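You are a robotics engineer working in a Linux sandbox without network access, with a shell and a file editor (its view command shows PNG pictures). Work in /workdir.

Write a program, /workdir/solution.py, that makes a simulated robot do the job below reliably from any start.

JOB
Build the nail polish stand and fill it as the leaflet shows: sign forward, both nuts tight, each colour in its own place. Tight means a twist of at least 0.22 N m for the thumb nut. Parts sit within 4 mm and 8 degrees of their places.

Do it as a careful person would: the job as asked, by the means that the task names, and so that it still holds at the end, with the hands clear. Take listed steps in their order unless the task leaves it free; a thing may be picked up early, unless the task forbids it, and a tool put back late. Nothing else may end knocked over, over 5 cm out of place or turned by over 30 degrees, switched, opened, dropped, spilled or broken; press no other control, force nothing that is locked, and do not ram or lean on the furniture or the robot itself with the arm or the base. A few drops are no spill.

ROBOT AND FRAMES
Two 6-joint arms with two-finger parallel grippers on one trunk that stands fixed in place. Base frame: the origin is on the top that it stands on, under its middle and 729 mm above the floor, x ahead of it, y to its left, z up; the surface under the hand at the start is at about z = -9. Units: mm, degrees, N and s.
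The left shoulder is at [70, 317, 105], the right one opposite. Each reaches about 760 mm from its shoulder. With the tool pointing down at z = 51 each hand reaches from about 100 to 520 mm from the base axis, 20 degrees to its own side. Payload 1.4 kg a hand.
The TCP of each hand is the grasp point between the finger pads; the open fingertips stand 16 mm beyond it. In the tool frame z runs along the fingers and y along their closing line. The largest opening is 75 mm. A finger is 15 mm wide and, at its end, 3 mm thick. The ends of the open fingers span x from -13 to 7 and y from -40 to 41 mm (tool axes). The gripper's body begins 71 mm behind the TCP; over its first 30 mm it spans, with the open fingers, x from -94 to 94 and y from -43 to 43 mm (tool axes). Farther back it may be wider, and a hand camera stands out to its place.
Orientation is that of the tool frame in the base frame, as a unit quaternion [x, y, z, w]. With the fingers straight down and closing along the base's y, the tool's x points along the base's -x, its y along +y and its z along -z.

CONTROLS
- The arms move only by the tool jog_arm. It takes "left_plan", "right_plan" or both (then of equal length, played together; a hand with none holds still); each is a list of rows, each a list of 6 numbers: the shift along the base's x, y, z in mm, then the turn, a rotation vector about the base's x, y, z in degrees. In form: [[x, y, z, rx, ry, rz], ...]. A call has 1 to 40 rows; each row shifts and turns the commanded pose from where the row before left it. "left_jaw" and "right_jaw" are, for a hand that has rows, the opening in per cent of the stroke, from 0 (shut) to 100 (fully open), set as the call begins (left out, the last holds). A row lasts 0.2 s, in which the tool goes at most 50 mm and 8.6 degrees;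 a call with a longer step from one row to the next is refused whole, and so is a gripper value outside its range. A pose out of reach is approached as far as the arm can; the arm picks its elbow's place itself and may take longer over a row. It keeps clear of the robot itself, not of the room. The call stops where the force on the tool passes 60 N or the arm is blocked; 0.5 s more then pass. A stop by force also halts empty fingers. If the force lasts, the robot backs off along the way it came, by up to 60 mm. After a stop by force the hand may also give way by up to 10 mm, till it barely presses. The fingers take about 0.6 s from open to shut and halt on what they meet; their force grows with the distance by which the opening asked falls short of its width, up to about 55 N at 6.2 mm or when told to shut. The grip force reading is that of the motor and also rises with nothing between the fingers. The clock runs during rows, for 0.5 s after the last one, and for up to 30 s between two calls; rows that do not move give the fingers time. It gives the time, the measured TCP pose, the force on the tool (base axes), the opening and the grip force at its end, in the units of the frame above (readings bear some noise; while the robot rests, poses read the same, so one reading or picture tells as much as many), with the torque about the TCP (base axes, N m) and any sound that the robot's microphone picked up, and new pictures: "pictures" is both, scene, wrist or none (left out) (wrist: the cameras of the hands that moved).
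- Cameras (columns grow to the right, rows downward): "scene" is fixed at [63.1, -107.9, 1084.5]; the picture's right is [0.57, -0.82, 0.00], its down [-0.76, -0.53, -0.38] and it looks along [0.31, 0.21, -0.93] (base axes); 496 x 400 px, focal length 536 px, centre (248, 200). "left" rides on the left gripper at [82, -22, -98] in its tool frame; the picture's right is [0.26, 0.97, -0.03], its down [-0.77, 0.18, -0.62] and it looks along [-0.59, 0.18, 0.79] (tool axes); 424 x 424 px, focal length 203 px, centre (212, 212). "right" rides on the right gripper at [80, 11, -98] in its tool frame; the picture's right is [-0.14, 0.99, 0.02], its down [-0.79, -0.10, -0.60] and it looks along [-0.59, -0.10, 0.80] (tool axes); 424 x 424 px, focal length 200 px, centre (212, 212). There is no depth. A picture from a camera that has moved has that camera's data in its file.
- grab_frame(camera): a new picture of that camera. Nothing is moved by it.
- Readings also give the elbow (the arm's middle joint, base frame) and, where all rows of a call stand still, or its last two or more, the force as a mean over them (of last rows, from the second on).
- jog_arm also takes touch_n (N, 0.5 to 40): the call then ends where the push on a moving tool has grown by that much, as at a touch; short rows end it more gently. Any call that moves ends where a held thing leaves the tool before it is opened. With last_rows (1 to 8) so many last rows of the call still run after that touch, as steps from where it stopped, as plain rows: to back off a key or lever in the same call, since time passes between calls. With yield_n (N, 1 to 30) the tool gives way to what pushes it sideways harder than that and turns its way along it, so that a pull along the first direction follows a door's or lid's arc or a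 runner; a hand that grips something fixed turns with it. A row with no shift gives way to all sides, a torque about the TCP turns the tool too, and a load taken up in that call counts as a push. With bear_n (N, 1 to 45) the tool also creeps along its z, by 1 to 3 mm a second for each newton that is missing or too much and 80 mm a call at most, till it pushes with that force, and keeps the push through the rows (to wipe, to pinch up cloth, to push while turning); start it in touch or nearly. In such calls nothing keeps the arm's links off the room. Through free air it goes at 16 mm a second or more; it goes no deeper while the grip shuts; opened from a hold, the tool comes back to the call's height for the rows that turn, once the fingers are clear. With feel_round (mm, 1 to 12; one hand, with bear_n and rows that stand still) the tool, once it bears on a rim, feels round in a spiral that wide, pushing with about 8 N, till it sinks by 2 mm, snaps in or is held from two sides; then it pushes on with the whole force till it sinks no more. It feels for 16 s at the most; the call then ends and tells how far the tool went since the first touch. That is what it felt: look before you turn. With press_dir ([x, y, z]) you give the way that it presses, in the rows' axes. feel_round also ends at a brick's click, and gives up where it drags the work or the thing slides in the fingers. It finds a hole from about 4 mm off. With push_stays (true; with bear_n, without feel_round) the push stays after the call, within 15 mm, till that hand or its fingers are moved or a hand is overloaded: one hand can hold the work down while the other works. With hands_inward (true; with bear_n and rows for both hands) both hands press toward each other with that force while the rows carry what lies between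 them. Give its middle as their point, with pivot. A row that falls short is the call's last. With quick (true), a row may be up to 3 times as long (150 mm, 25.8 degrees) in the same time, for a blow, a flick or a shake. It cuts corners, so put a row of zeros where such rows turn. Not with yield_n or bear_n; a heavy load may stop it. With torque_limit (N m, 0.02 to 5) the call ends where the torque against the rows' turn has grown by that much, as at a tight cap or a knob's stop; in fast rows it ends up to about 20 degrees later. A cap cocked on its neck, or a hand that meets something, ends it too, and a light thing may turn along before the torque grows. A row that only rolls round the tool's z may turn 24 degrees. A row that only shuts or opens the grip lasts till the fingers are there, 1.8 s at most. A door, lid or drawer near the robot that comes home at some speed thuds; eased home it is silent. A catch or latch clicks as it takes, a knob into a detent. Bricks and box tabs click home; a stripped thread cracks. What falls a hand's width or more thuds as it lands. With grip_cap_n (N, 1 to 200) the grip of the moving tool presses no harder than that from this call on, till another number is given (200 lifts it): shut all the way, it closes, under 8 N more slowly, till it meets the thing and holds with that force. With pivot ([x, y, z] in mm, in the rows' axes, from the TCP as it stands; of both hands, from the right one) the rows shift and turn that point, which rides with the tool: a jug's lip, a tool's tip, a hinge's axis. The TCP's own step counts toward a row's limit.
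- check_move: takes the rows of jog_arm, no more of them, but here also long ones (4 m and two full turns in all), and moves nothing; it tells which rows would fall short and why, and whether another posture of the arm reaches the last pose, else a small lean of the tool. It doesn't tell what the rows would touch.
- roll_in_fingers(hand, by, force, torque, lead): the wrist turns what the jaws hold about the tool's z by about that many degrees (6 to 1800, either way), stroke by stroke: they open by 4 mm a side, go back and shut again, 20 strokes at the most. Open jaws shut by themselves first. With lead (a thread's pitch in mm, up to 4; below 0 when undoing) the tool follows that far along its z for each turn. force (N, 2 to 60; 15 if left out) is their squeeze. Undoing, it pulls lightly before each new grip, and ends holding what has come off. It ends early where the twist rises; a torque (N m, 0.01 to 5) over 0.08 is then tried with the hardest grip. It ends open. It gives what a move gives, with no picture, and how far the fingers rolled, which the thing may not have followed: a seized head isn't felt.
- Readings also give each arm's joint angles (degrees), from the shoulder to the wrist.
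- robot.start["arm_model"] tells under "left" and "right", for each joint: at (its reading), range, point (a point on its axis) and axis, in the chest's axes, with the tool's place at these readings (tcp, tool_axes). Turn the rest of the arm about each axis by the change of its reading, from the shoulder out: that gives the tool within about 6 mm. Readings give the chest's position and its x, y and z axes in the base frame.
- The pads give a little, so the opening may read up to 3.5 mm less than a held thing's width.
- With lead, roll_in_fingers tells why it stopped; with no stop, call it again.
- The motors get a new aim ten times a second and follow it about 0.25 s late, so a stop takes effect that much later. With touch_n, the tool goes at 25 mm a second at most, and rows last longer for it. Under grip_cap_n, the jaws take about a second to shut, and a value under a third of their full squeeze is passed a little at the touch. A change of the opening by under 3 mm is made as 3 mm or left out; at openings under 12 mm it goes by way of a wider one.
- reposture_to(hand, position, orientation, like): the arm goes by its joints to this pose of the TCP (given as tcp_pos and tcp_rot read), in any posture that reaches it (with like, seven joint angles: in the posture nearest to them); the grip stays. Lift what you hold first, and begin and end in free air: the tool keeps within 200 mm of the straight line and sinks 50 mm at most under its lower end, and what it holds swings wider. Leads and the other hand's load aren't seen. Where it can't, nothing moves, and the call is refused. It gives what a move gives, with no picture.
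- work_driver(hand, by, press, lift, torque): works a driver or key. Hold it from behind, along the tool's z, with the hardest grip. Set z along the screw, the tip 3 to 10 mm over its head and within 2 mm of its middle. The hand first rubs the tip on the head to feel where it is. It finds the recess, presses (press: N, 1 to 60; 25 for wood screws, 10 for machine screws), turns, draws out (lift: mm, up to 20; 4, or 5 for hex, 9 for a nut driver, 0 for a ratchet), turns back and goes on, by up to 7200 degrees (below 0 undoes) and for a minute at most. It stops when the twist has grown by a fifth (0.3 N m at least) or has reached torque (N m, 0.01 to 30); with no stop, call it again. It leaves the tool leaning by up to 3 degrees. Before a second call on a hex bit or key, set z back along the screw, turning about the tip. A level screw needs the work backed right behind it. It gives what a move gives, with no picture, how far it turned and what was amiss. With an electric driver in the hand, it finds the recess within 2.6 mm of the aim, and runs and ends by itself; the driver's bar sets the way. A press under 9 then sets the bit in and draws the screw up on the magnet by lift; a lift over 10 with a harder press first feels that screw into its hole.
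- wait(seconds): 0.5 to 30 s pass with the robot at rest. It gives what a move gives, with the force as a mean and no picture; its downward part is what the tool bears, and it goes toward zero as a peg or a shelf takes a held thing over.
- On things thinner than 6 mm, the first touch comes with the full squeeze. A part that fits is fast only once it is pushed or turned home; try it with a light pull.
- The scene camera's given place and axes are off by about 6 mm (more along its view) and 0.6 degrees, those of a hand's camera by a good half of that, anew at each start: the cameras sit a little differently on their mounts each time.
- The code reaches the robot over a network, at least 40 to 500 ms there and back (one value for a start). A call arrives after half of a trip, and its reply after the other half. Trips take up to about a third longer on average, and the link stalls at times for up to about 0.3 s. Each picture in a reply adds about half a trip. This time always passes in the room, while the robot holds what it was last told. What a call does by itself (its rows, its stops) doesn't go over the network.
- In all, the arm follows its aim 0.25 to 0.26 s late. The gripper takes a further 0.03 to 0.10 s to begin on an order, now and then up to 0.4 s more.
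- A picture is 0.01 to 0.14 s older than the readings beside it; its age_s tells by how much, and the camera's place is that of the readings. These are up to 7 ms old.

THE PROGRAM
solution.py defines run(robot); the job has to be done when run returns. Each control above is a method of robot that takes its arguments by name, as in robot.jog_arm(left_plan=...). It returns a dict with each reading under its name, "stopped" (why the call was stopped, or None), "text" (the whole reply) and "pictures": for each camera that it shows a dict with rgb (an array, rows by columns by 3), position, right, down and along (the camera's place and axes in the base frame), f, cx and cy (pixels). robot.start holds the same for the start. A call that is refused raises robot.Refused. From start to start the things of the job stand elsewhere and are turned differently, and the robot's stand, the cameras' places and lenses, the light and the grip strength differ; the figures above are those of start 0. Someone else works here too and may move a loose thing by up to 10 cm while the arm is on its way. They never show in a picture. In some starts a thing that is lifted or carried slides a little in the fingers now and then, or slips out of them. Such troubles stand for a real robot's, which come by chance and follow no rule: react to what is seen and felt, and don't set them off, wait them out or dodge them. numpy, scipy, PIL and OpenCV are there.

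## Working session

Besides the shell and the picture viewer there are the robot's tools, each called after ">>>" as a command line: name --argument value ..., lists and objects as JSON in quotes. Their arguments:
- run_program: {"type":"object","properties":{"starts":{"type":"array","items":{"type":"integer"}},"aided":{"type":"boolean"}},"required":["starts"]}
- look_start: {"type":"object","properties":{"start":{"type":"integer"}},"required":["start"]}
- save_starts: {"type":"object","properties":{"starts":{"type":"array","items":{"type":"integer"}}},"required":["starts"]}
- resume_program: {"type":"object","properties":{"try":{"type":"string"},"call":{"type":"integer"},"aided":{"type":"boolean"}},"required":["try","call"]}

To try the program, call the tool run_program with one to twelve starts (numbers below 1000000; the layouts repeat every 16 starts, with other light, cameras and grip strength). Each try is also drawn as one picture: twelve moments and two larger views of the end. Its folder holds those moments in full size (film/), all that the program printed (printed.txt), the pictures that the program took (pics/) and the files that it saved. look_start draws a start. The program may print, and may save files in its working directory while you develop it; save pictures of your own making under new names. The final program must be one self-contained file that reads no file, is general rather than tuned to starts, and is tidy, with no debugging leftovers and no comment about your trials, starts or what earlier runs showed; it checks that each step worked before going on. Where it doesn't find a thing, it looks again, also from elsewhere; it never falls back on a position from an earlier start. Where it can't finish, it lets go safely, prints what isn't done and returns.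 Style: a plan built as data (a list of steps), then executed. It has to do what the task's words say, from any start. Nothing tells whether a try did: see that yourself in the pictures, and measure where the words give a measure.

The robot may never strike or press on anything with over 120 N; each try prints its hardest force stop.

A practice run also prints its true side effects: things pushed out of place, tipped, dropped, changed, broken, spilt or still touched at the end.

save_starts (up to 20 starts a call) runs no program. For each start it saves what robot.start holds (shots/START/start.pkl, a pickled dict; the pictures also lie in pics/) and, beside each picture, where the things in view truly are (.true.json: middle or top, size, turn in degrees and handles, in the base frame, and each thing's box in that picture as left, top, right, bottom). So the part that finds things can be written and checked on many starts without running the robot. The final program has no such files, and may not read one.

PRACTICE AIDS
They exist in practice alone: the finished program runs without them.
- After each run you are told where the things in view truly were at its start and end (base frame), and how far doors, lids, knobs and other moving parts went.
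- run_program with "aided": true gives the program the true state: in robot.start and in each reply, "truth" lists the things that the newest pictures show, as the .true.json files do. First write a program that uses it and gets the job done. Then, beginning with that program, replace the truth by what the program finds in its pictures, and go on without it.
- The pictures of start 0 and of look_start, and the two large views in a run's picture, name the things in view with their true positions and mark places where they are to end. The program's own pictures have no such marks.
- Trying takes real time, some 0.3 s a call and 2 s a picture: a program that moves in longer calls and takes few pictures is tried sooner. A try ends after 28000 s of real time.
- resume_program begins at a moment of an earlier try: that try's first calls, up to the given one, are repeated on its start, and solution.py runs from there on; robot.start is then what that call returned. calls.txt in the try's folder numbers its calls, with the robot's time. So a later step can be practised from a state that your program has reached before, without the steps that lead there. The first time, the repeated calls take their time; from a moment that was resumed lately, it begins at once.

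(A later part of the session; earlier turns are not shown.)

```bash
cd /workdir; sed -n 1590,2115p /tmp/final.py
```

```text
    if scores.max() < 0.06:
        return None
    shift = np.subtract(np.unravel_index(scores.argmax(), scores.shape), reach)
    red, green, blue = logs = (ring - paper)[tuple((rings + shift).T)].T
    return np.c_[red - green, blue - green, logs.max(0)] * -0.7 / logs.mean(), leaflet @ pose((0, *shift * step))


# ---------------------------------------------------------------- the scene

BOARD_AREA = ((-125, -600), (250, 345))
FREE_AREA = ((-104, -545), (210, 319))
# The poses in which parts rest when they are not upright.
FALLEN = {"side": [pose((0, 70 * way, 3), rot(EX * 90 * way)) for way in (-1, 1)], "shelf": [], "sign": [],
          "nut": [pose((-9, 0, 11.3), rot(EY * 90)), pose((0, 0, 14), rot(EX * 180))],
          "bottle": [pose((-25, 0, 13.3), rot(EY * 90))]}
LYING_ANYHOW = (8, 8, 3, 4, 4, 6)
RESTING = (6, 6, 1.5, 1, 1, 5)
AT_REST = (2, 2, 0.7, 0.7, 0.7, 1.5)
IN_HAND = (1.5, 0.4, 1.5, 0.7, 2.5, 0.7)
PLAY = {"side": (0.3, 0.2, 0.1, 0.8, 0.05, 0.1), "shelf": (0.5, 0.6, 0.2, 0.1, 0.4, 0.2),
        "sign": (0.6, 1.2, 0.3, 0.1, 1.5, 0.3), "nut": (0.6, 1.2, 0.5, 0.3, 0.3, 0.3)}
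SHAPES = {"side": SIDE, "shelf": SHELF, "sign": SIGN, "nut": NUT, "bottle": BOTTLE}
COUNTS = {"side": 2, "shelf": 3, "sign": 1, "nut": 2, "bottle": 12}
# The share of a part's edges that has to be seen for it to count as found, and as still being there.
SUPPORT_TO_FIND = {"side": 0.5, "shelf": 0.6, "sign": 0.55, "nut": 0.62, "bottle": 0.6}
SUPPORT_TO_KEEP = {"side": 0.55, "shelf": 0.6, "sign": 0.48, "nut": 0.55, "bottle": 0.45}
# Tries at aligning a shot: the swing of the first joint within its play, the slide of the stand, the schedule.
ALIGNMENTS = ((0, 0, ROUGH[:3]), (0, 0, COARSE), (-0.7, 0, COARSE), (0.7, 0, COARSE), (0, 4, COARSE))


def share(support):
    return support[0] / (support[1] + 20)


def turns(count):
    return [pose(rotation=rot(EZ * angle)) for angle in np.arange(count) * 360 / count]


def nearest_shots(shots, point, count=8):
    seeing = [shot for shot in shots if shot.inside(shot.project(point), -20)]
    return sorted(seeing, key=lambda shot: np.linalg.norm(shot.camera[:3, 3] - point)
                  * (2 - sample(clear_of_hand(shot), shot.project([point]))[0]))[:count]


class Scene(Estimate):
    """The stand and the loose parts."""

    def __init__(self, start):
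        super().__init__(start)
        self.base = self.bench = None
        self.support, self.mirages = {}, []

    def on_stand(self, x=0.0, y=0.0, z=0.0):
        return self.base.T @ pose((x, y, z))

    def all(self, name, loose=False):
        return [thing for thing in self.things if thing.name == name and not (loose and thing.seat)]

    def base_in(self, shots):
        """The pose of the base as the shots show it."""
        guesses = [by_colour(shots, BASE, pose(), [10], pose(EZ * z), ((100, -300), (550, 500)), np.arange(-90, 90, 4), 1)[0]
                   for z in range(-6, 50, 9)]
        bases = [Thing("base", BASE, T @ pose(EX * along)) for _, T in sorted(guesses, key=lambda guess: -guess[0])[:2]
                 for along in (0, -10, 10, -20, 20)]
        merits = {base: share(self.try_fit(shots, base, WIDE[1:], (20, 20, 20, 1.5, 1.5, 5))) for base in bases}
        if max(merits.values()) < 0.45:
            raise Failed("the base is not in sight")
        return max(bases, key=merits.get).T

    def calibrate(self, shots):
        """Calibrate both arms from many shots, and tie them together by the base, which both see."""
        for side, calibration in self.calibration.items():
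            calibration.mount = shifted(calibration.mount, mount_shift([shot for shot in shots if shot.side == side]))
        self.update(shots[:8], [], FINE[1:], fingers=True)
        for shot in shots:
            shot.maps.clear()
            shot.refresh()
        features, with_fingers = [features_of(shot) for shot in shots], self.covariance
        for tolerance, scales in ((0.2, (8, 4, 2, 1)), (0.012, (1, 0.6))):
            self.covariance = with_fingers.copy()
            bundle = Bundle(shots, feature_tracks(shots, features, tolerance))
            self.update(shots, [], [(0, scale, False) for scale in scales], bundle)
        self.doubt_arms(1)
        seen = {side: self.base_in([shot for shot in shots if shot.side == side]) for side in SIDES}
        middle = sum(seen.values()) / 2
        for side, calibration in self.calibration.items():
            calibration.foot = shifted(calibration.foot, (middle - seen[side])[:3, 3])
        self.base = base = Thing("base", BASE, pose(middle[:3, 3], rot(EZ * yaw_of(middle))))
        base.seat = (0, 0, 0)
        self.doubt(base, (30, 30, 30, 0.01, 0.01, 5))
        untaught = self.covariance
        self.update(shots, [base], WIDE[1:4], bundle, fingers=True)
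        self.covariance = untaught
        self.update(shots, [base], FINE, Bundle(shots, feature_tracks(shots, features, 0.012)), fingers=True)
        self.anchor(base)
        self.bench = base.T
        self.fixtures = [(BENCH, self.bench), (LEAFLET, self.bench @ LEAFLET_POSE), (MAST, pose())]

    def ground(self, area, step=2.5):
        """A grid over an area of the bench, each cell at the height of the broad top there."""
        cells = grid(*area, step) + EZ * TABLE_TOP
        for shape, T in [(BENCH, self.bench)] + [(thing.shape, thing.T) for thing in self.things if not thing.holder]:
            local = apply(inv(T) @ self.bench, cells)
            for solid in shape.solids[shape.solids[:, 3:5].min(1) > 20]:
                over = (np.abs(local - solid[:3]) < solid[3:6])[..., :2].all(-1)
                cells[over, 2] = np.maximum(cells[over, 2], solid[2] + solid[5] + T[2, 3] - self.bench[2, 3])
        return cells

    def candidates(self, shots, name, rest, area):
        """Poses at which a part of this kind may be in this rest pose, the likeliest first."""
        board, shape, upright = shifted(self.bench, EZ * BOARD_TOP), SHAPES[name], abs(rest[2, 2]) > 0.9
        if name in ("nut", "bottle"):
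            others = [(thing.shape, thing.T) for thing in self.things if not thing.holder] + self.fixtures
            guesses = by_edges(shots, shape, [turn @ rest for turn in turns(1 if upright else 36)], self.bench,
                               self.ground(area), others, 400)
        elif name == "side":
            guesses = by_colour(shots, shape, rest, (35, 60, 100) if upright else (5,), board, area, np.arange(0, 360, 5), 12)
        else:
            levels = (10,) if name == "shelf" else (5, 30)
            guesses = [(score, T @ pose(EY * along)) for lift in (10, 0) for score, T in
                       by_colour(shots, shape, rest, levels, shifted(board, EZ * lift), area, np.arange(-90, 90, 4), 12)
                       for along in (0, -14, 14)]
        return [T for _, T in sorted(guesses, key=lambda guess: -guess[0])]

    def missing(self, name):
        return COUNTS[name] - len(self.all(name))

    def merit(self, shots, thing, sigma):
        """Fit a thing that is only suspected; gives how well the shots bear it out."""
        if self.overlaps(thing):
            return 0
        schedule = {"side": ROUGH, "shelf": WIDE[1:], "sign": WIDE[1:]}.get(thing.name, FINE)
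        support = self.try_fit(nearest_shots(shots, thing.middle), thing, schedule, sigma)
        mirage = any(np.linalg.norm(difference(thing.T, T)) < 15 for T in self.mirages)
        return 0 if mirage or self.overlaps(thing) else share(support)

    def suspects(self, shots, name, area, rests, sigma, count=48):
        """Things of a kind that the shots may show in an area, the likeliest first."""
        things = []
        for rest in rests:
            guesses = (Thing(name, SHAPES[name], T) for T in self.candidates(shots, name, rest, area))
            things += itertools.islice(itertools.filterfalse(self.overlaps, guesses), count)
        merits = {thing: self.merit(shots, thing, sigma) for thing in things}
        return sorted((thing for thing in things if merits[thing] > 0.4), key=merits.get, reverse=True)

    def find(self, shots, name, area):
        """Take up the parts of a kind as they are laid out, as far as the shots show them."""
        sigma = LYING_ANYHOW if name == "side" else RESTING
        for thing in self.suspects(shots, name, area, [pose()], sigma):
            if self.missing(name) and self.merit(shots, thing, sigma) > SUPPORT_TO_FIND[name]:
                self.doubt(thing, sigma)
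                self.update(nearest_shots(shots, thing.middle), [thing], FINE[1:])

    def stand_seen(self):
        """Whether the last shots leave the stand where it was."""
        good, total = sum((support for thing, support in self.support.items() if thing.seat), np.zeros(2))
        return good > 0.42 * (total - 100)

    def find_stand(self, shots):
        """Find the stand after it has been moved, with all that is on it."""
        before, fits = self.base.T, []
        parts = {thing: inv(before) @ thing.T for thing in self.things if thing.seat}
        guesses = by_colour(shots, BASE, pose(), [10], before, ((-130, -130), (130, 130)), np.arange(-60, 61, 4), 6)
        for T in [before] + [T @ pose(EX * along) for _, T in guesses for along in (0, -12, 12)]:
            self.move_stand(parts, T)
            fits.append((share(self.try_fit(shots, self.base, WIDE[1:], (20, 20, 0.1, 0.01, 0.01, 8))), self.base.T))
        self.move_stand(parts, max(fits, key=lambda fit: fit[0])[1])
        self.shaken(4)
        self.doubt_arms(0.05)
        self.support = self.update(shots, [thing for thing in self.things if not thing.holder], ROUGH)

    @staticmethod
    def move_stand(parts, T):
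        for thing, on_base in parts.items():
            thing.T = T @ on_base

    def face_sign(self, shots, sign):
        """Turn the sign's frame so that its front is the lettered face; gives whether that was so already."""
        front, back = (lettering(shots, sign.T @ turn) for turn in turns(2))
        if back > front:
            sign.T = sign.T @ turns(2)[1]
        return back <= front

    def note_looks(self, shots, things):
        """Note the colours of the bottles, the lettered face of the sign and the side on which a nut has its boss."""
        for thing in things:
            if thing.name == "sign":
                self.face_sign(shots, thing)
            elif thing.name == "nut" and right_way_round(shots, thing.T) < -0.3:
                thing.T = thing.T @ pose((0, 0, 18), rot(EX * 180))
            elif thing.name == "bottle":
                thing.tone = thing.tone + sum(body_tone(shot, thing.pose_in(shot), self.blockers(shot, thing)) for shot in shots)

    def bottles_by_colour(self):
        bottles = self.all("bottle")
        return dict(zip(name_colours([bottle.tone[:3] / bottle.tone[3] for bottle in bottles], IN_BOTTLE)[0], bottles))

    def free_places(self, thing, random, count=150):
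        """Poses at which a thing can be set down on the board or its battens; a side needs a slot."""
        if thing.name == "side":
            slots = [self.on_stand(*seat) for seat in SEATS["side"]]
            others = [other.T[:3, 3] for other in self.all("side") if other is not thing]
            yield from (T for T in slots if all(np.linalg.norm(T[:3, 3] - other) > 30 for other in others))
            return
        others = Obstacles([(other.shape, other.T) for other in self.things if other is not thing and not other.holder]
                           + self.fixtures)
        rests = [pose()] + FALLEN[thing.name]
        for _ in range(40 * count):
            x, y, z, yaw = *random.uniform(*FREE_AREA), BOARD_TOP, random.uniform(0, 360)
            if thing.name in ("shelf", "sign") and random.random() < 0.04:
                x, y, z, yaw = (80, np.mean(BATTENS), BATTEN_TOP, 180 * (yaw > 180)) + random.uniform(-1, 1, 4) * (95, 30, 0, 20)
            place = pose((x, y, z), rot(EZ * yaw)) @ rests[random.integers(len(rests))]
            balls = moved_balls(place, thing.shape.balls())
            if z > BOARD_TOP or (balls[:, :2] > FREE_AREA[0]).all() and (balls[:, :2] < FREE_AREA[1]).all():
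                balls[:, 2], balls[:, 3] = np.maximum(balls[:, 2], z + 16), 0
                if others.gap(moved_balls(self.bench, balls)) > 15.5:
                    count -= 1
                    yield self.bench @ place
            if not count:
                break

    def overlaps(self, thing):
        solids = thing.shape.solids
        cores = moved_balls(thing.T, np.c_[solids[:, :3], 0.7 * solids[:, 3:6].min(1)])
        others = [(other.shape, other.T) for other in self.things if other is not thing and other.holder is None]
        return Obstacles(others + self.fixtures[thing.name == "side":]).gap(cores) < -1.7

    def true_seat(self, name, near, fit):
        """The pose of the seat near a pose, going by where the parts that carry it truly are."""
        def shift_at(point):
            part = min((thing for thing in self.things if thing.seat),
                       key=lambda thing: thing.shape.distance(apply(inv(thing.T), [point]))[0])
            return apply(part.T @ inv(self.on_stand(*part.seat)), point) - point

        T = min((self.on_stand(*seat) for seat in SEATS[name]), key=lambda T: np.linalg.norm((T - near)[:3, 3]))
        shifts = np.array([shift_at(point + EZ * fit.depth) for point in apply(T, fit.feet)])
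        return nudged(T, np.r_[shifts.mean(0), 0, 0, math.degrees((shifts[0] - shifts[-1]) @ T[:3, 0] / (2 * RAIL_Y))])

    def shaken(self, slide=0.2):
        """Allow for the stand sliding on the board, and for the seated parts moving within their play."""
        together = np.zeros((len(self.covariance), 3))
        for thing in self.things:
            if thing.seat:
                swing = np.r_[cross(EZ, (thing.T - self.base.T)[:3, 3]), np.degrees(EZ)] / 150
                together[thing.index:thing.index + 6] = slide * np.c_[np.eye(6, 2), swing]
                if thing.name in PLAY:
                    self.doubt(thing, PLAY[thing.name], self.base.T[:3, :3])
        self.covariance += together @ together.T

    def likely_poses(self, thing, shot):
        """Poses to start a fit from: the known one, then such as a nudge or a slip in the fingers gives."""
        T = thing.T
        if thing.holder is None:
            swung = [pose(thing.middle, rot(EZ * angle)) @ pose(-thing.middle) @ T for angle in (-8, 8, -16, 16)]
            slid = [shifted(T, far * turn[:3, 0]) for far in (2.5, 6) for turn in turns(6)]
            lengthwise = [T @ pose(EY * along) for along in (-14, 14) if thing.shape.half[1] > 100]
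            return [T] + swung * int(T[2, 2] < 0.9) + slid + lengthwise
        down = unit(-shot.tool[thing.holder][0][2, :3] * (1, 0, 1))
        angles = (0, -6, 6) if thing.name == "bottle" else (0, -6, 6, -14, 14, -25, 25)
        slips = sorted(itertools.product(range(-4, 30, 4), angles), key=lambda slip: abs(slip[0] - 1) + 2 * abs(slip[1]))
        return [pose(rotation=rot(EY * angle)) @ shifted(T, down * far) for far, angle in slips]

    def align(self, shots, without=None):
        """Bring new shots into line with the things at rest."""
        things, covariance = [thing for thing in self.things if not thing.holder and thing is not without], self.covariance
        self.support = dict.fromkeys(things, np.zeros(2))
        for shot in shots:
            begin, fits = self.saved(shot), []
            for swing, slide, schedule in ALIGNMENTS:
                begin()
                shot.slack[shot.side][0] += swing
                self.covariance = covariance.copy()
                if slide:
                    self.shaken(slide)
                support = self.update([shot], things, schedule)
                good, total = sum(support.values())
                fits.append((share((good, total)) - 0.02 * len(fits), self.saved(shot), support))
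                if good > 0.76 * total - 15:
                    break
            _, best, support = max(fits, key=lambda fit: fit[0])
            best()
            self.support = {thing: self.support[thing] + support[thing] for thing in things}
        self.covariance = covariance
        for shot in shots:
            shot.refresh()

    def refit(self, shots, thing, sigma, least):
        """Look for a thing at its likely poses; gives whether it is at one."""
        before, best = thing.T, (least, None)
        for T, schedule in itertools.product(self.likely_poses(thing, shots[0]), (FINE, WIDE[1:] if thing.shape.colour else ROUGH)):
            thing.T = T
            good, total = self.try_fit(shots, thing, schedule, np.multiply(sigma, 2))
            unlikely = min(0.012 * np.linalg.norm(difference(thing.T, before)), 0.08)
            best = max(best, (good / (total + 4) - unlikely, thing.T), key=lambda pair: pair[0])
            if best[0] > (0.8 if schedule is FINE else 0.74):
                break
        thing.T = before if best[1] is None else best[1]
        return best[1] is not None

    def centre_base(self):
        """Keep the base under the sides and shelves, which hide most of it."""
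        offsets = [apply(inv(self.on_stand(*thing.seat)), thing.T[:3, 3]) * (1, 1, 0)
                   for thing in self.all("side") + self.all("shelf") if thing.seat]
        if len(offsets) > 3 and np.linalg.norm(offset := np.median(offsets, 0)) > 1.8:
            self.base.T = self.on_stand(*offset)

    def reseat(self, shots):
        """Fit afresh, from their seats, those parts of the stand that the shots don't bear out."""
        for thing, support in self.support.items():
            if thing.seat and thing.name in PLAY and support[1] > 60 and share(support) < 0.4:
                before, thing.T = thing.T, self.on_stand(*thing.seat)
                if share(self.try_fit(shots, thing, FINE, PLAY[thing.name])) < max(share(support) + 0.15, 0.5):
                    thing.T = before

    def share_in_sight(self, shots, thing):
        """The share of a thing's edges that other things don't hide."""
        return sum(self.match(shot, thing, 0).weight.sum() + 0.1 for shot in shots) / sum(
            EdgeMatch(shot, thing.shape, thing.T, [], 0, free=clear_of_hand(shot)).weight.sum() + 0.1 for shot in shots)

    def track(self, shots, thing, sigma):
        """Measure a thing anew against the things around it; gives whether it is near its known pose.

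        A resting thing that others hide keeps its pose.
        """
        self.centre_base()
        self.align(shots, thing)
        self.reseat(shots)
        covered = not thing.holder and self.share_in_sight(shots, thing) < 0.3
        seen = not covered and self.refit(shots, thing, sigma, SUPPORT_TO_KEEP[thing.name])
        if seen:
            self.doubt(thing, sigma)
        others = [other for other in self.things if other is not thing and not other.holder
                  and not (thing.holder and other.name == "bottle")]
        self.support.update(self.update(shots, [thing] * seen + others, FINE[1:]))
        return seen or covered

    def gone(self, shots, point, within=170):
        """The loose things near a point that the shots should show plainly, but don't."""
        doubtful = [thing for thing, (good, total) in self.support.items() if total > 40 and good < 0.3 * total
                    and not thing.seat and not thing.holder and np.linalg.norm(thing.T[:3, 3] - point) < within]
        return [thing for thing in doubtful if not self.refit(shots, thing, AT_REST, 0.44)]


# ---------------------------------------------------------------- choosing grips

Grip = collections.namedtuple("Grip", "T width opening cost")
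Hold = collections.namedtuple("Hold", "cost turn away")
Hop = collections.namedtuple("Hop", "cost arm grip take leave goal")
NO_HOLD = Hold(np.inf, None, None)
LIFT = 26.0
STROKE = 90.0
REGRIP_COST = 1.0


def side_grips():
    spots = ((-9, 46, 0.6), (6, 44, 0.2), (22, 50, 0), (24, 64, 0.2), (35, 74, 0.6), (67, 115, 2), (67, 132, 2.4))
    by_faces = [Grip(pose((x, 0, z), hand_turn(yaw, lean)), 6, opening, cost + abs(lean - 25) / 60 + yaw / 120 + 40 / opening)
                for x, z, cost in spots for yaw in (0, 180) for lean in range(-60, 71, 5) for opening in (20, 32)
                if x > 60 or lean * (90 - yaw) >= 0]
    across_post = [Grip(pose((67, 0, z), hand_turn(yaw, lean)), 16, 38, 5 + abs(lean - 25) / 60)
                   for z in (118, 132) for yaw in (-90, 90) for lean in range(-40, 91, 10)]
    lying_flat = [Grip(pose((67, 0, z), hand_turn(yaw, lean)) @ pose((0, 0, -17.5)), 16, 34, 9)
                  for z in (95, 110) for yaw in (-90, 90) for lean in (55, 60, 65, 75, 90, -75, -90)]
    return by_faces + across_post + lying_flat


def shelf_grips():
    return [Grip(pose((0, y, z), hand_turn(90, lean)), 42, opening, cost + abs(y) / 30 + abs(lean - 15) / 40 + 12 / (opening - 42))
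            for z, cost in ((11, 0), (19.5, 3)) for y in (0, -20, -45, -70, -95, 30) for lean in range(-25, 56, 5)
            for opening in (52, 60) if z < 15 or abs(y) < 50]


def sign_grips():
    return [Grip(pose((0, y, 29), hand_turn(yaw, lean)), 4.6, 26, abs(y) / 30 + abs(lean - 15) / 40)
            for y in (0, -25, 25, -50, 50) for yaw in (-90, 90) for lean in range(-45, 61, 5)]


def nut_grips():
    from_top = [Grip(pose((0, 0, 10), hand_turn(0, lean)) @ pose((0, 0, -11)), 24, opening, abs(lean - 20) / 20 + 12 / (opening - 25))
                for lean in range(0, 36, 5) for opening in (35, 45)]
    turning_over = [Grip(pose((0, 0, 8.3 + 2.2 * math.cos(math.radians(lean))), hand_turn(0, lean)) @ pose((0, 0, -12.5)), 24, 40, 2.5)
                    for lean in range(45, 350, 10)]
    return from_top + turning_over


def bottle_grips():
    by_cap = [Grip(pose((0, 0, 57), hand_turn(0, lean)) @ pose((0, 0, -3)), 14, 34, abs(lean - 20) / 50)
              for lean in (-60, -50, -40, -20, 0, 10, 20, 30, 35, 40, 45, 50, 60)]
    by_cap += [Grip(pose((0, 0, 57), hand_turn(yaw, lean)) @ pose((0, 0, -8)), 14, 28, 2.5 + abs(lean - 20) / 50)
               for lean in range(-30, 51, 10) for yaw in (0, 7.5)]
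    by_body = [Grip(pose((0, 0, 20), hand_turn(0, lean)) @ pose((0, 0, -8)), 27.5, 46, 2 + abs(abs(lean) - 90) / 50)
               for lean in (-130, -110, -90, -70, 70, 90, 110, 130)]
    return by_cap + by_body


GRIPS = {"side": side_grips(), "shelf": shelf_grips(), "sign": sign_grips(), "nut": nut_grips(), "bottle": bottle_grips()}
TILTS_TO_TAKE, TILTS_TO_FIT = {"sign": (0, -6, 6, -12, 12)}, {"sign": (0, -4, -8, -11)}
TILTS_TO_SET_DOWN = {"nut": (0, -10, 10)}
SYMMETRY = {"side": turns(1), "shelf": turns(2), "sign": turns(1), "nut": turns(24), "bottle": turns(24)}


class Station:
    """A pose of a thing at which it is taken or set down, with the cost of each grip there."""

    def __init__(self, thing, T, room, tilts=None):
        self.grips, self.T, self.room = GRIPS[thing.name], T, room
        self.turns = [(abs(tilt) / 3, pose(rotation=rot(EY * tilt)) @ turn)
                      for tilt in (tilts or {}).get(thing.name, [0]) for turn in SYMMETRY[thing.name]]
        self.itself = Obstacles([(thing.shape, T)])
        self.known = {}

    def hold(self, arm, grip):
        """The cost of a grip here, the turn of the thing onto itself that it takes, and the open hand's way out."""
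        if (arm, id(grip)) not in self.known:
            choices, best = [], NO_HOLD
            for cost, turn in self.turns:
                T = self.T @ turn @ grip.T
                if T[2, 2] < -0.2:
                    q, margin = arm.calibration.roughly_for(T)
                    if margin > 3:
                        margin = min(margin, arm.calibration.roughly_for(shifted(T, EZ * LIFT))[1] + 1)
                    if margin > 3:
                        awkward = (min(q[1] + 50, 0) / 12) ** 2 + (min(q[2] + 30, 0) / 10) ** 2 + (q[4] / 70) ** 2 + (q[5] / 130) ** 2
                        cost += 8 / margin + awkward + arm.misgiving(T)
                        choices.append((cost, turn, T))
            for cost, turn, T in sorted(choices, key=lambda choice: choice[0]):
                if cost + 0.5 < best.cost:
                    gap, away = self._way_out(arm, grip, T)
                    if gap > 0 and cost + 8 / (gap + 1) < best.cost:
                        best = Hold(cost + 8 / (gap + 1), turn, away)
            self.known[arm, id(grip)] = best
        return self.known[arm, id(grip)]

    def _way_out(self, arm, grip, T):
        balls = hand_balls(grip.opening, arm.calibration.mount)
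        upper, placed = balls[:, 2] < -20, moved_balls(T, balls)

        def gap_at(shift):
            moved = placed + np.r_[shift, 0]
            return min(self.room.gap(moved[upper]) - 3, 2 * self.room.gap(moved[~upper]), 3 * self.itself.gap(moved) - 12)

        def arm_fits(shift):
            there = shifted(T, shift)
            return (arm.calibration.roughly_for(there)[1] > 2
                    and arm.gap(arm.calibration.readings_for(there), self.room, balls[upper]) > 3)

        best, here = (0, None), gap_at(np.zeros(3))
        if here > 0 and arm_fits(0) and arm_fits(EZ * LIFT):
            for way in (EZ, unit(EZ - T[:3, 2]), -T[:3, 2], unit(T[:3, 0] / 2 - T[:3, 2])):
                swept = np.vstack([moved_balls(T, gripper_balls(width)[:40]) for width in np.linspace(0, grip.opening, 4)])
                far = next((far for far in range(20, 110, 6) if self.itself.gap(swept + np.r_[way * far, 0]) > 10), None)
                if far and best[0] < here and arm_fits(way * far):
                    gap = min(here, *(gap_at(way * far * t) for t in (0.25, 0.5, 0.75, 1)))
                    best = max(best, (gap, way * far), key=lambda choice: choice[0])
        return best


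def stop_at(thing, T, room):
    """The stations for setting a thing down at a pose and for taking it again."""
    station = Station(thing, T, room)
    return Station(thing, T, room, TILTS_TO_SET_DOWN) if thing.name in TILTS_TO_SET_DOWN else station, station


class InHand:
    """The station of a thing that an arm holds already."""

    def __init__(self, arm):
        self.arm, self.known = arm, {}
        self.grips = [arm.grasp._replace(T=inv(arm.held.T), cost=0)]

    def hold(self, arm, grip):
        return Hold(0.7, pose(), None) if arm is self.arm and grip is self.grips[0] else NO_HOLD


def best_hop(arms, start, end):
    """The best way to carry a thing from one station to another in one grip, or None."""
    best = None
    first, second = (end, start) if len(end.known) > len(start.known) else (start, end)
    for grip, arm in itertools.product(sorted(start.grips, key=lambda grip: grip.cost), arms):
        limit = np.inf if best is None else best.cost
        if grip.cost + 1.4 < limit and grip.cost + first.hold(arm, grip).cost + 0.7 < limit:
            cost = grip.cost + first.hold(arm, grip).cost + second.hold(arm, grip).cost
            if cost < limit:
                best = Hop(cost, arm, grip, start.hold(arm, grip), end.hold(arm, grip), end.T)
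    return best


def cost_of(hops):
    return sum(np.inf if hop is None else hop.cost + REGRIP_COST for hop in hops)


def best_hops(arms, start, end, stops):
    """The best way from one station to another that sets the thing down at one or two of the stops, or None."""
    def cheapest(reached):
        """The cheapest few (hop, stop) pairs for each way up in which the thing rests there."""
        counts = collections.defaultdict(itertools.count)
        return [pair for pair in sorted(reached, key=lambda pair: pair[0].cost) if next(counts[round(pair[1].T[2, 2])]) < 12]

    best, found, outward, inward = [None], 0, [], []
    for arrival, departure in stops:
        hops = [best_hop(arms, start, arrival), best_hop(arms, departure, end)]
        for hop, stop, reached in zip(hops, (departure, arrival), (outward, inward)):
            if hop:
                reached.append((hop, stop))
        best, found = min(best, hops, key=cost_of), found + all(hops)
        if found >= 6:
            break
    if not found:
        for first, one in cheapest(outward):
            best = min([best] + [[first, best_hop(arms, one, two), last] for last, two in cheapest(inward)], key=cost_of)
            if all(best):
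                break
    return best if all(best) else None


def best_stroke(arms, T, room):
    """The arm, the grip and the yaw from which a nut at this pose is best turned clockwise by a stroke."""
    choices, yaws = [], np.arange(0, -360, -7.5)
    for arm, grip in itertools.product(arms, [grip for grip in GRIPS["nut"] if grip.opening < 40]):
        balls, ease = hand_balls(grip.opening, arm.calibration.mount), []
        for yaw in yaws:
            tool = pose(T[:3, 3], rot(EZ * yaw)) @ grip.T
            q, margin = arm.calibration.roughly_for(shifted(tool, EZ * 14))
            gap = min(room.gap(moved_balls(tool, balls[balls[:, 2] < 5])), arm.gap(q, room, balls[-1:])) if margin > 0 else 0
            ease.append(min(margin, 1.5 * gap, 12) - abs(q[1] - 10) / 20)
        choices += [(np.roll(ease, -k)[:round(STROKE / 7.5) + 1].min(), arm, grip, yaw) for k, yaw in enumerate(yaws)]
```

```bash
cd /workdir; sed -n 2115,2420p /tmp/final.py
```

```text
        choices += [(np.roll(ease, -k)[:round(STROKE / 7.5) + 1].min(), arm, grip, yaw) for k, yaw in enumerate(yaws)]
    return max(choices, key=lambda choice: choice[0])


# ---------------------------------------------------------------- handling the parts

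# Joint angles from which the two cameras together see the whole bench.
SURVEY = {"left": ((35, -17, 6, -10, 12, 38), (36, -2, -6, -8, 22, 78), (50, 4, -14, -8, -8, 95),
                   (32, -6, -2, -22, -10, -15), (50, -16, 3, -8, -25, -70), (19, 0, -6, -15, -40, -62),
                   (0, -35, 15, -8, 0, 0), (-21, -8, -1, -10, 32, 56), (-8, -2, -10, -10, -12, 88),
                   (-36, -14, 0, -8, 0, 6), (-42, -4, -3, -20, 25, 45), (4, -12, -2, -8, 14, -88)),
          "right": ((-20, -30, 12, -8, 4, 15), (-35, -5, -3, -14, 30, 50), (-25, -20, 6, -8, -10, 100),
                    (-9, -8, 0, -15, -24, -45), (15, -4, -8, -8, 12, -88), (4, 3, -11, -22, 0, 0),
                    (-18, -10, 2, -8, 40, 78), (35, -26, 9, -8, -6, -16), (40, -3, -4, -15, -35, -60),
                    (26, -4, -2, -27, 13, 20), (22, -2, -9, -8, -5, 75), (45, -11, -2, -10, -2, -5))}

# Where the kit lays out each kind of part, and the spots to look at for a part that is not there.
LAID_OUT = {"side": BOARD_AREA, "sign": BOARD_AREA, "shelf": BOARD_AREA,
            "nut": ((-112, -370), (218, -110)), "bottle": ((-112, 60), (218, 400))}
SEARCH_SPOTS = [(x, y) for x in (-150, 0, 160) for y in (400, 240, 80, -80, -240, -400, -560, 540)] + [(300, -240), (300, 400)]

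# The points that enter a seat first, how deep they go, the part's pose against its seat as they enter,
# and the half width and the height of the space to be watched there.
Fit = collections.namedtuple("Fit", "feet depth entering watched", defaults=[pose(), (8, 2)])
FITS = {"side": Fit(((-73, 0, 0),), RAIL_TOP, pose((5, 0, 3.8), rot(-3 * EY))),
        "shelf": Fit(((0, -RAIL_Y, 0), (0, RAIL_Y, 0)), TAB_TOP),
        "sign": Fit(((0, -RAIL_Y, 0), (0, RAIL_Y, 0)), STUD_TOP - POST_TOP),
        "nut": Fit(((0, 0, 0),), STUD_TOP - THREAD_START, watched=(12, 2)),
        "bottle": Fit(((0, 0, 0),), SHELF_TOP - POCKET_FLOOR, watched=(13, 22))}
SHOULDER_RAISED = np.array([0, -1.5, 0, 0, 0, 0])  # the arm may end a long move low
FULL_GRIP, BOTTLE_GRIP, RUNNING_GRIP = 200, 30, 16

# Twists in N m: at which a nut is felt to seat, the least that counts as tight with a margin, and the aim.
SEATING_TWIST, LEAST_TWIST, TIGHT_TWIST = 0.08, 0.28, 0.37


class Worker:
    def __init__(self, robot):
        self.scene = Scene(robot.start)
        self.drive = Drive(robot, self.scene)
        self.arms = [Arm(side, self.drive, self.scene) for side in SIDES]
        self.arms[0].other, self.arms[1].other = self.arms[::-1]
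        self.random = np.random.default_rng(0)
        self.colours, self.done, self.failures = {}, set(), 0
        self.unseen, self.vain_searches = collections.Counter(), 0
        self.last_seen = {name: np.mean(area, 0) for name, area in LAID_OUT.items()} | {"bottle": np.array([60, 390])}

    # ---- looking

    def survey(self):
        """Calibrate the arms and find the base and all loose parts."""
        shots = []
        if not self.scene.base:
            paths = {}
            for arm in self.arms:
                T = tool_at(arm.side, arm.q)
                across = cross(unit((T[:3, 3] - ARM_FOOT[arm.side]) * (1, 1, 0)), EZ)
                raised = [pose((*T[:2, 3], z), rot(across * lean) @ T[:3, :3]) for z, lean in ((170, 14), (225, 28))]
                paths[arm.side] = paced(arm.side, [arm.q] + [joints_for(arm.side, T)[0] for T in raised * int(T[2, 3] < 170)])
            self.drive.play(paths)
            for views in zip(*SURVEY.values()):
                shots += self.drive.play({side: paced(side, [self.drive.command[side], np.array(q, float)])
                                          for side, q in zip(SURVEY, views)}, look=SIDES)
            self.scene.calibrate(shots)
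            for name, area in LAID_OUT.items():
                self.scene.find(shots, name, area)
            self.scene.note_looks(shots, self.scene.things)
        self.find_missing(shots)

    def look_at(self, points, count=2, **wishes):
        """Shots of some points from different sides, by the free hands in turn."""
        shots = []
        for arm in sorted(self.arms, key=lambda arm: np.linalg.norm(ARM_FOOT[arm.side] - points[0])) * count:
            if len(shots) < count and not arm.held:
                view = arm.viewpoint(points, unlike=[shot.camera[:3, 3] for shot in shots], **wishes)
                if view is not None:
                    with contextlib.suppress(NoWay):
                        arm.other.go_home()
                        shots += arm.travel(view, look=[arm.side])
                        self.scene.align(shots[-1:])
        if not shots:
            raise NoWay("no camera gets a view")
        return shots

    def searches(self, name, survey):
        """Shots, with the area and the rest poses to be looked for in them, outward from where a part was last seen."""
        if survey:
            yield survey, LAID_OUT[name], [pose()]
        last, shots, reach = self.last_seen[name], [], 110 + SHAPES[name].radius
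        spots = [last] + sorted(np.array(SEARCH_SPOTS), key=lambda spot: np.linalg.norm(spot - last))
        for spot in spots[:3] + spots[:7] + spots if self.vain_searches < 2 else ():
            if spot is last:
                self.scene.mirages.clear()
            points = apply(self.scene.bench, self.scene.ground((spot - 60, spot + 60), 60).reshape(-1, 3) + 12 * EZ)
            with contextlib.suppress(NoWay):
                shots = shots[-9:] + self.look_at(points, 2 if shots else 3, elevation=60, reach=(220, 420))
            if shots:
                yield shots, (spot - reach, spot + reach), [pose()] + FALLEN[name]
        self.vain_searches += 1
        raise Failed("a %s is nowhere to be seen" % name)

    def find_missing(self, survey=()):
        """Search for each part that is not known."""
        scene = self.scene
        for name in filter(scene.missing, SHAPES):
            for shots, area, rests in self.searches(name, survey):
                doubts = 0
                for thing in scene.suspects(shots, name, area, rests, LYING_ANYHOW):
                    if scene.missing(name) and doubts < 2 and scene.merit(shots, thing, LYING_ANYHOW) > 0.47:
                        doubts += not self.confirm(thing, shots)
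                if not scene.missing(name):
                    break

    def confirm(self, thing, shots):
        """Look at a suspected thing from close by, and take it up if it is there."""
        scene, suspected = self.scene, thing.T
        scene.doubt(thing, LYING_ANYHOW)
        close = self.look_at([thing.middle], elevation=55, reach=(1.5 * thing.shape.radius + 100, 420))
        shots = close + nearest_shots(shots, thing.middle, 2)
        fits = scene.refit(shots, thing, AT_REST, SUPPORT_TO_FIND[thing.name])
        if not fits or thing.name == "side" and colour_share(close, "pink", apply(thing.T, SIDE.solids[:, :3])).mean() < 0.5:
            scene.things.remove(thing)
            scene.mirages.append(suspected)
            return False
        scene.track(shots, thing, LYING_ANYHOW)
        scene.note_looks(shots, [thing])
        return True

    def lose(self, thing, point):
        """Forget a thing, so that it is searched for from this point."""
        self.scene.things.remove(thing)
        self.last_seen[thing.name] = apply(inv(self.scene.bench), point)[:2]

    def track(self, shots, thing, sigma):
        seen = self.scene.track(shots, thing, sigma)
        if not self.scene.stand_seen():
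            raise Failed("the stand is not where it was")
        return seen

    def measure(self, thing, shots):
        """Measure a thing at rest, and make sure that those around it are still in their places."""
        gone = self.scene.gone(shots, thing.T[:3, 3]) if self.track(shots, thing, AT_REST) else [thing]
        for lost in gone:
            self.lose(lost, lost.T[:3, 3])
        if gone:
            raise Failed("a %s is not where it was" % gone[0].name)

    def measure_held(self, arm, shots, within=np.inf):
        """Measure the thing in a hand; it must not have slipped by more than so many mm.

        A thing that stays hard to see, but that the fingers still feel, is taken to be as it was.
        """
        if arm.width < 2 or not self.track(shots, arm.held, IN_HAND):
            self.unseen[arm.held] += 1
            if self.unseen[arm.held] < 3 or arm.width < max(2, arm.grasp.width - 4):
                raise Failed("the %s is not seen in the hand" % arm.held.name)
        slip = difference(arm.held.T @ arm.grasp.T, pose())
        if np.linalg.norm(slip * (1, 1, 1, 0, 0.6, 0)) > within:
            raise Failed("the %s slipped in the fingers" % arm.held.name)

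    def read_leaflet(self):
        """Read which colour belongs in which pocket."""
        leaflet, readings = self.scene.bench @ LEAFLET_POSE, []
        for _ in range(3):
            points = apply(leaflet, np.vstack([PRINTED_RINGS, PRINTED_NUTS]) - EX)
            for shot in self.look_at(points, reach=(110, 260), facing=-leaflet[:3, 0]):
                if seen := printed_tones(shot, leaflet):
                    readings.append(seen[0])
                    leaflet = seen[1]
            if len(readings) > 1:
                names, misfit, lead = name_colours(np.median(readings, 0), IN_PRINT)
                if misfit < 0.6 and lead > 0.015 and sum(name_colours(seen, IN_PRINT)[0] == names for seen in readings) > 1:
                    self.colours = dict(zip(POCKETS, names))
                    return
        raise Failed("the leaflet's colours are not clear")

    def watch(self, arm, points, tools):
        """Bring the other hand's camera to where it sees these points while this hand goes through some poses."""
        solids = [solid for T in tools for solid in arm.solids(arm.calibration.readings_for(T))] + arm.solids()
        for _ in range(3):
            view = arm.other.viewpoint(points, solids, [(tools[0] @ arm.calibration.mount)[:3, 3]], 30)
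            if view is None:
                break
            with contextlib.suppress(NoWay):
                return view is arm.other.q or arm.other.travel(view)
        arm.other.go_home()

    # ---- moving parts

    def plan_hops(self, things, seat):
        """The part among these that is best brought to a seat, and the hops that bring it there."""
        choices = []
        for thing in things:
            room = self.arms[0].room([thing])
            start = InHand(self.arms[SIDES.index(thing.holder)]) if thing.holder else Station(thing, thing.T, room, TILTS_TO_TAKE)
            end = Station(thing, self.scene.on_stand(*seat), room, TILTS_TO_FIT)
            choices.append((thing, [best_hop(self.arms, start, end)], start, end))
        best = min(choices, key=lambda choice: cost_of(choice[1]))[:2]
        for thing, _, start, end in sorted(choices, key=lambda choice: choice[0].T[0, 3]):
            if cost_of(best[1]) > 7.5 and len(best[1]) == 1:
                stops = (stop_at(thing, T, end.room) for T in self.scene.free_places(thing, self.random))
                best = min(best, (thing, best_hops(self.arms, start, end, stops) or [None]), key=lambda choice: cost_of(choice[1]))
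        if not all(best[1]):
            self.clear_around(things[0])
            raise Failed("no grip brings the %s to its place" % things[0].name)
        return best

    def take(self, thing, hop):
        """Grip a part and lift it; if it slips at that, set it back."""
        arm, scene = hop.arm, self.scene

        def at_grip(out=0.0):
            return shifted(thing.T @ hop.take.turn @ hop.grip.T, hop.take.away * out)

        with arm.trying(at_grip()):
            shots = arm.travel(at_grip(1), hop.grip.opening, [arm.side])
            self.measure(thing, shots)
            if thing.name in ("nut", "bottle"):
                named, lying = scene.bottles_by_colour(), thing.T
                scene.note_looks(shots, [thing])
                if named != scene.bottles_by_colour() or thing.T is not lying:
                    raise Failed("the %s looks different from close by" % thing.name)
            arm.settle(at_grip(0.9), hop.take.away, 2.5)
            arm.grasp, arm.way_out = hop.grip, hop.take.away
            self.measure(thing, arm.move(shifted(at_grip(), 3 * unit(hop.take.away)), 6, look=[arm.side]))
            arm.settle(at_grip(), hop.take.away)
            arm.grip(0, grip_cap_n=BOTTLE_GRIP if thing.name == "bottle" else FULL_GRIP)
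            if abs(arm.width - hop.grip.width + 0.6) > 3:
                raise Failed("the fingers missed the " + thing.name)
        arm.taken = thing.T @ hop.take.turn, arm.tool, hop.take.away
        along_pads = difference(inv(arm.tool) @ at_grip(), pose()) * (1, 0, 1, 0, 1, 0)
        thing.T, thing.holder, arm.held = nudged(pose(), along_pads) @ inv(hop.grip.T), arm.side, thing
        scene.doubt(thing, IN_HAND)
        arm.lift(LIFT, 4)
        arm.way_out = None
        with contextlib.suppress(Failed):
            return self.measure_held(arm, arm.look(), 6)
        lifted = arm.tool
        self.watch(arm, apply(lifted, [thing.middle, (0, 0, 16)]), [lifted, arm.taken[1]])
        arm.return_to(lifted)
        try:
            self.measure_held(arm, self.drive.play({}, look=SIDES), 6)
        except Failed:
            if arm.width > 2:
                self.set_back(arm)
            raise

    def set_back(self, arm):
        """Set the held thing down where it was taken; a side may need some tries to find its rack."""
        (origin, taken_at, away), thing = arm.taken, arm.held

        def height():
            return thing.shape.lowest(arm.tool @ thing.T) - thing.shape.lowest(origin)

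        arm.return_to(shifted(taken_at, EZ * LIFT))
        arm.way_out = away
        arm.move(pose((*taken_at[:2, 3], arm.tool[2, 3] - height() - 2), taken_at[:3, :3]), 3, touching=True)
        arm.move(arm.carrying(origin, -2), 3, touching=True)
        for stray in self.random.normal(0, (1, 1, 0), (6, 3)):
            if thing.name == "side" and height() > 5:
                arm.dip(*(arm.carrying(shifted(origin, stray), height() + z) for z in (4, -5)), touching=True)
                arm.move(arm.carrying(shifted(origin, stray), max(height() - 8, -2)), 3, touching=True)
        self.release(arm, origin)

    def release(self, arm, T, look=()):
        """Let go of the held thing at about this pose, draw back and see where it is."""
        thing = arm.held
        thing.T, thing.holder, arm.held = T, None, None
        self.scene.doubt(thing, AT_REST)
        arm.grip(arm.width + 6)
        self.measure(thing, self.draw_back(arm, look or [arm.side]))

    def draw_back(self, arm, look=()):
        """Open the fingers and take them away from what is between them."""
        way, arm.way_out = arm.way_out, None
        arm.grip(arm.grasp.opening)
        return arm.move(shifted(arm.tool, way), 7, look=look)

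    def set_down(self, thing, hop):
        """Stand the held thing on the board."""
        arm, goal, floor = hop.arm, hop.goal @ hop.leave.turn, thing.shape.lowest(hop.goal)
        goal = shifted(goal, EZ * (floor - thing.shape.lowest(goal)))
        self.measure_held(arm, arm.travel(arm.carrying(goal, LIFT - 3), look=[arm.side]), 8)
        arm.way_out = hop.leave.away
        arm.move(arm.carrying(goal, 5), 5)
        for press in (1, 3, 5) if thing.name == "nut" else (3, 6, 9):
            self.measure_held(arm, arm.move(arm.carrying(goal, -press), 2.5, touching=True, look=[arm.side]))
            if thing.shape.lowest(arm.tool @ thing.T) < floor + 1.2:
                break
        self.release(arm, hop.goal)

    def enter(self, thing, hop):
        """Peck at a seat till the part's feet are in it; gives the correction of the aim and the last height."""
        arm, fit, scene = hop.arm, FITS[thing.name], self.scene

        def entering():
            return shifted(scene.true_seat(thing.name, hop.goal, fit) @ fit.entering @ hop.leave.turn, EZ * fit.depth)

        def dip(high, low, **options):
            return arm.dip(*(arm.carrying(nudged(entering(), aim + stray), height) for height in (high, low)), **options)

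        aim, stray, press = np.r_[-7 * (thing.name == "shelf") * hop.goal[:3, 0], 0, 0, 0], np.zeros(6), 4.0
        half, high = fit.watched
        points = [apply(hop.goal, foot) + (x, y, fit.depth + z) for foot in fit.feet
                  for x, y, z in itertools.product((-half, half), (-half, half), {2, high})]
        above = arm.carrying(nudged(hop.goal @ hop.leave.turn, aim), LIFT)
```

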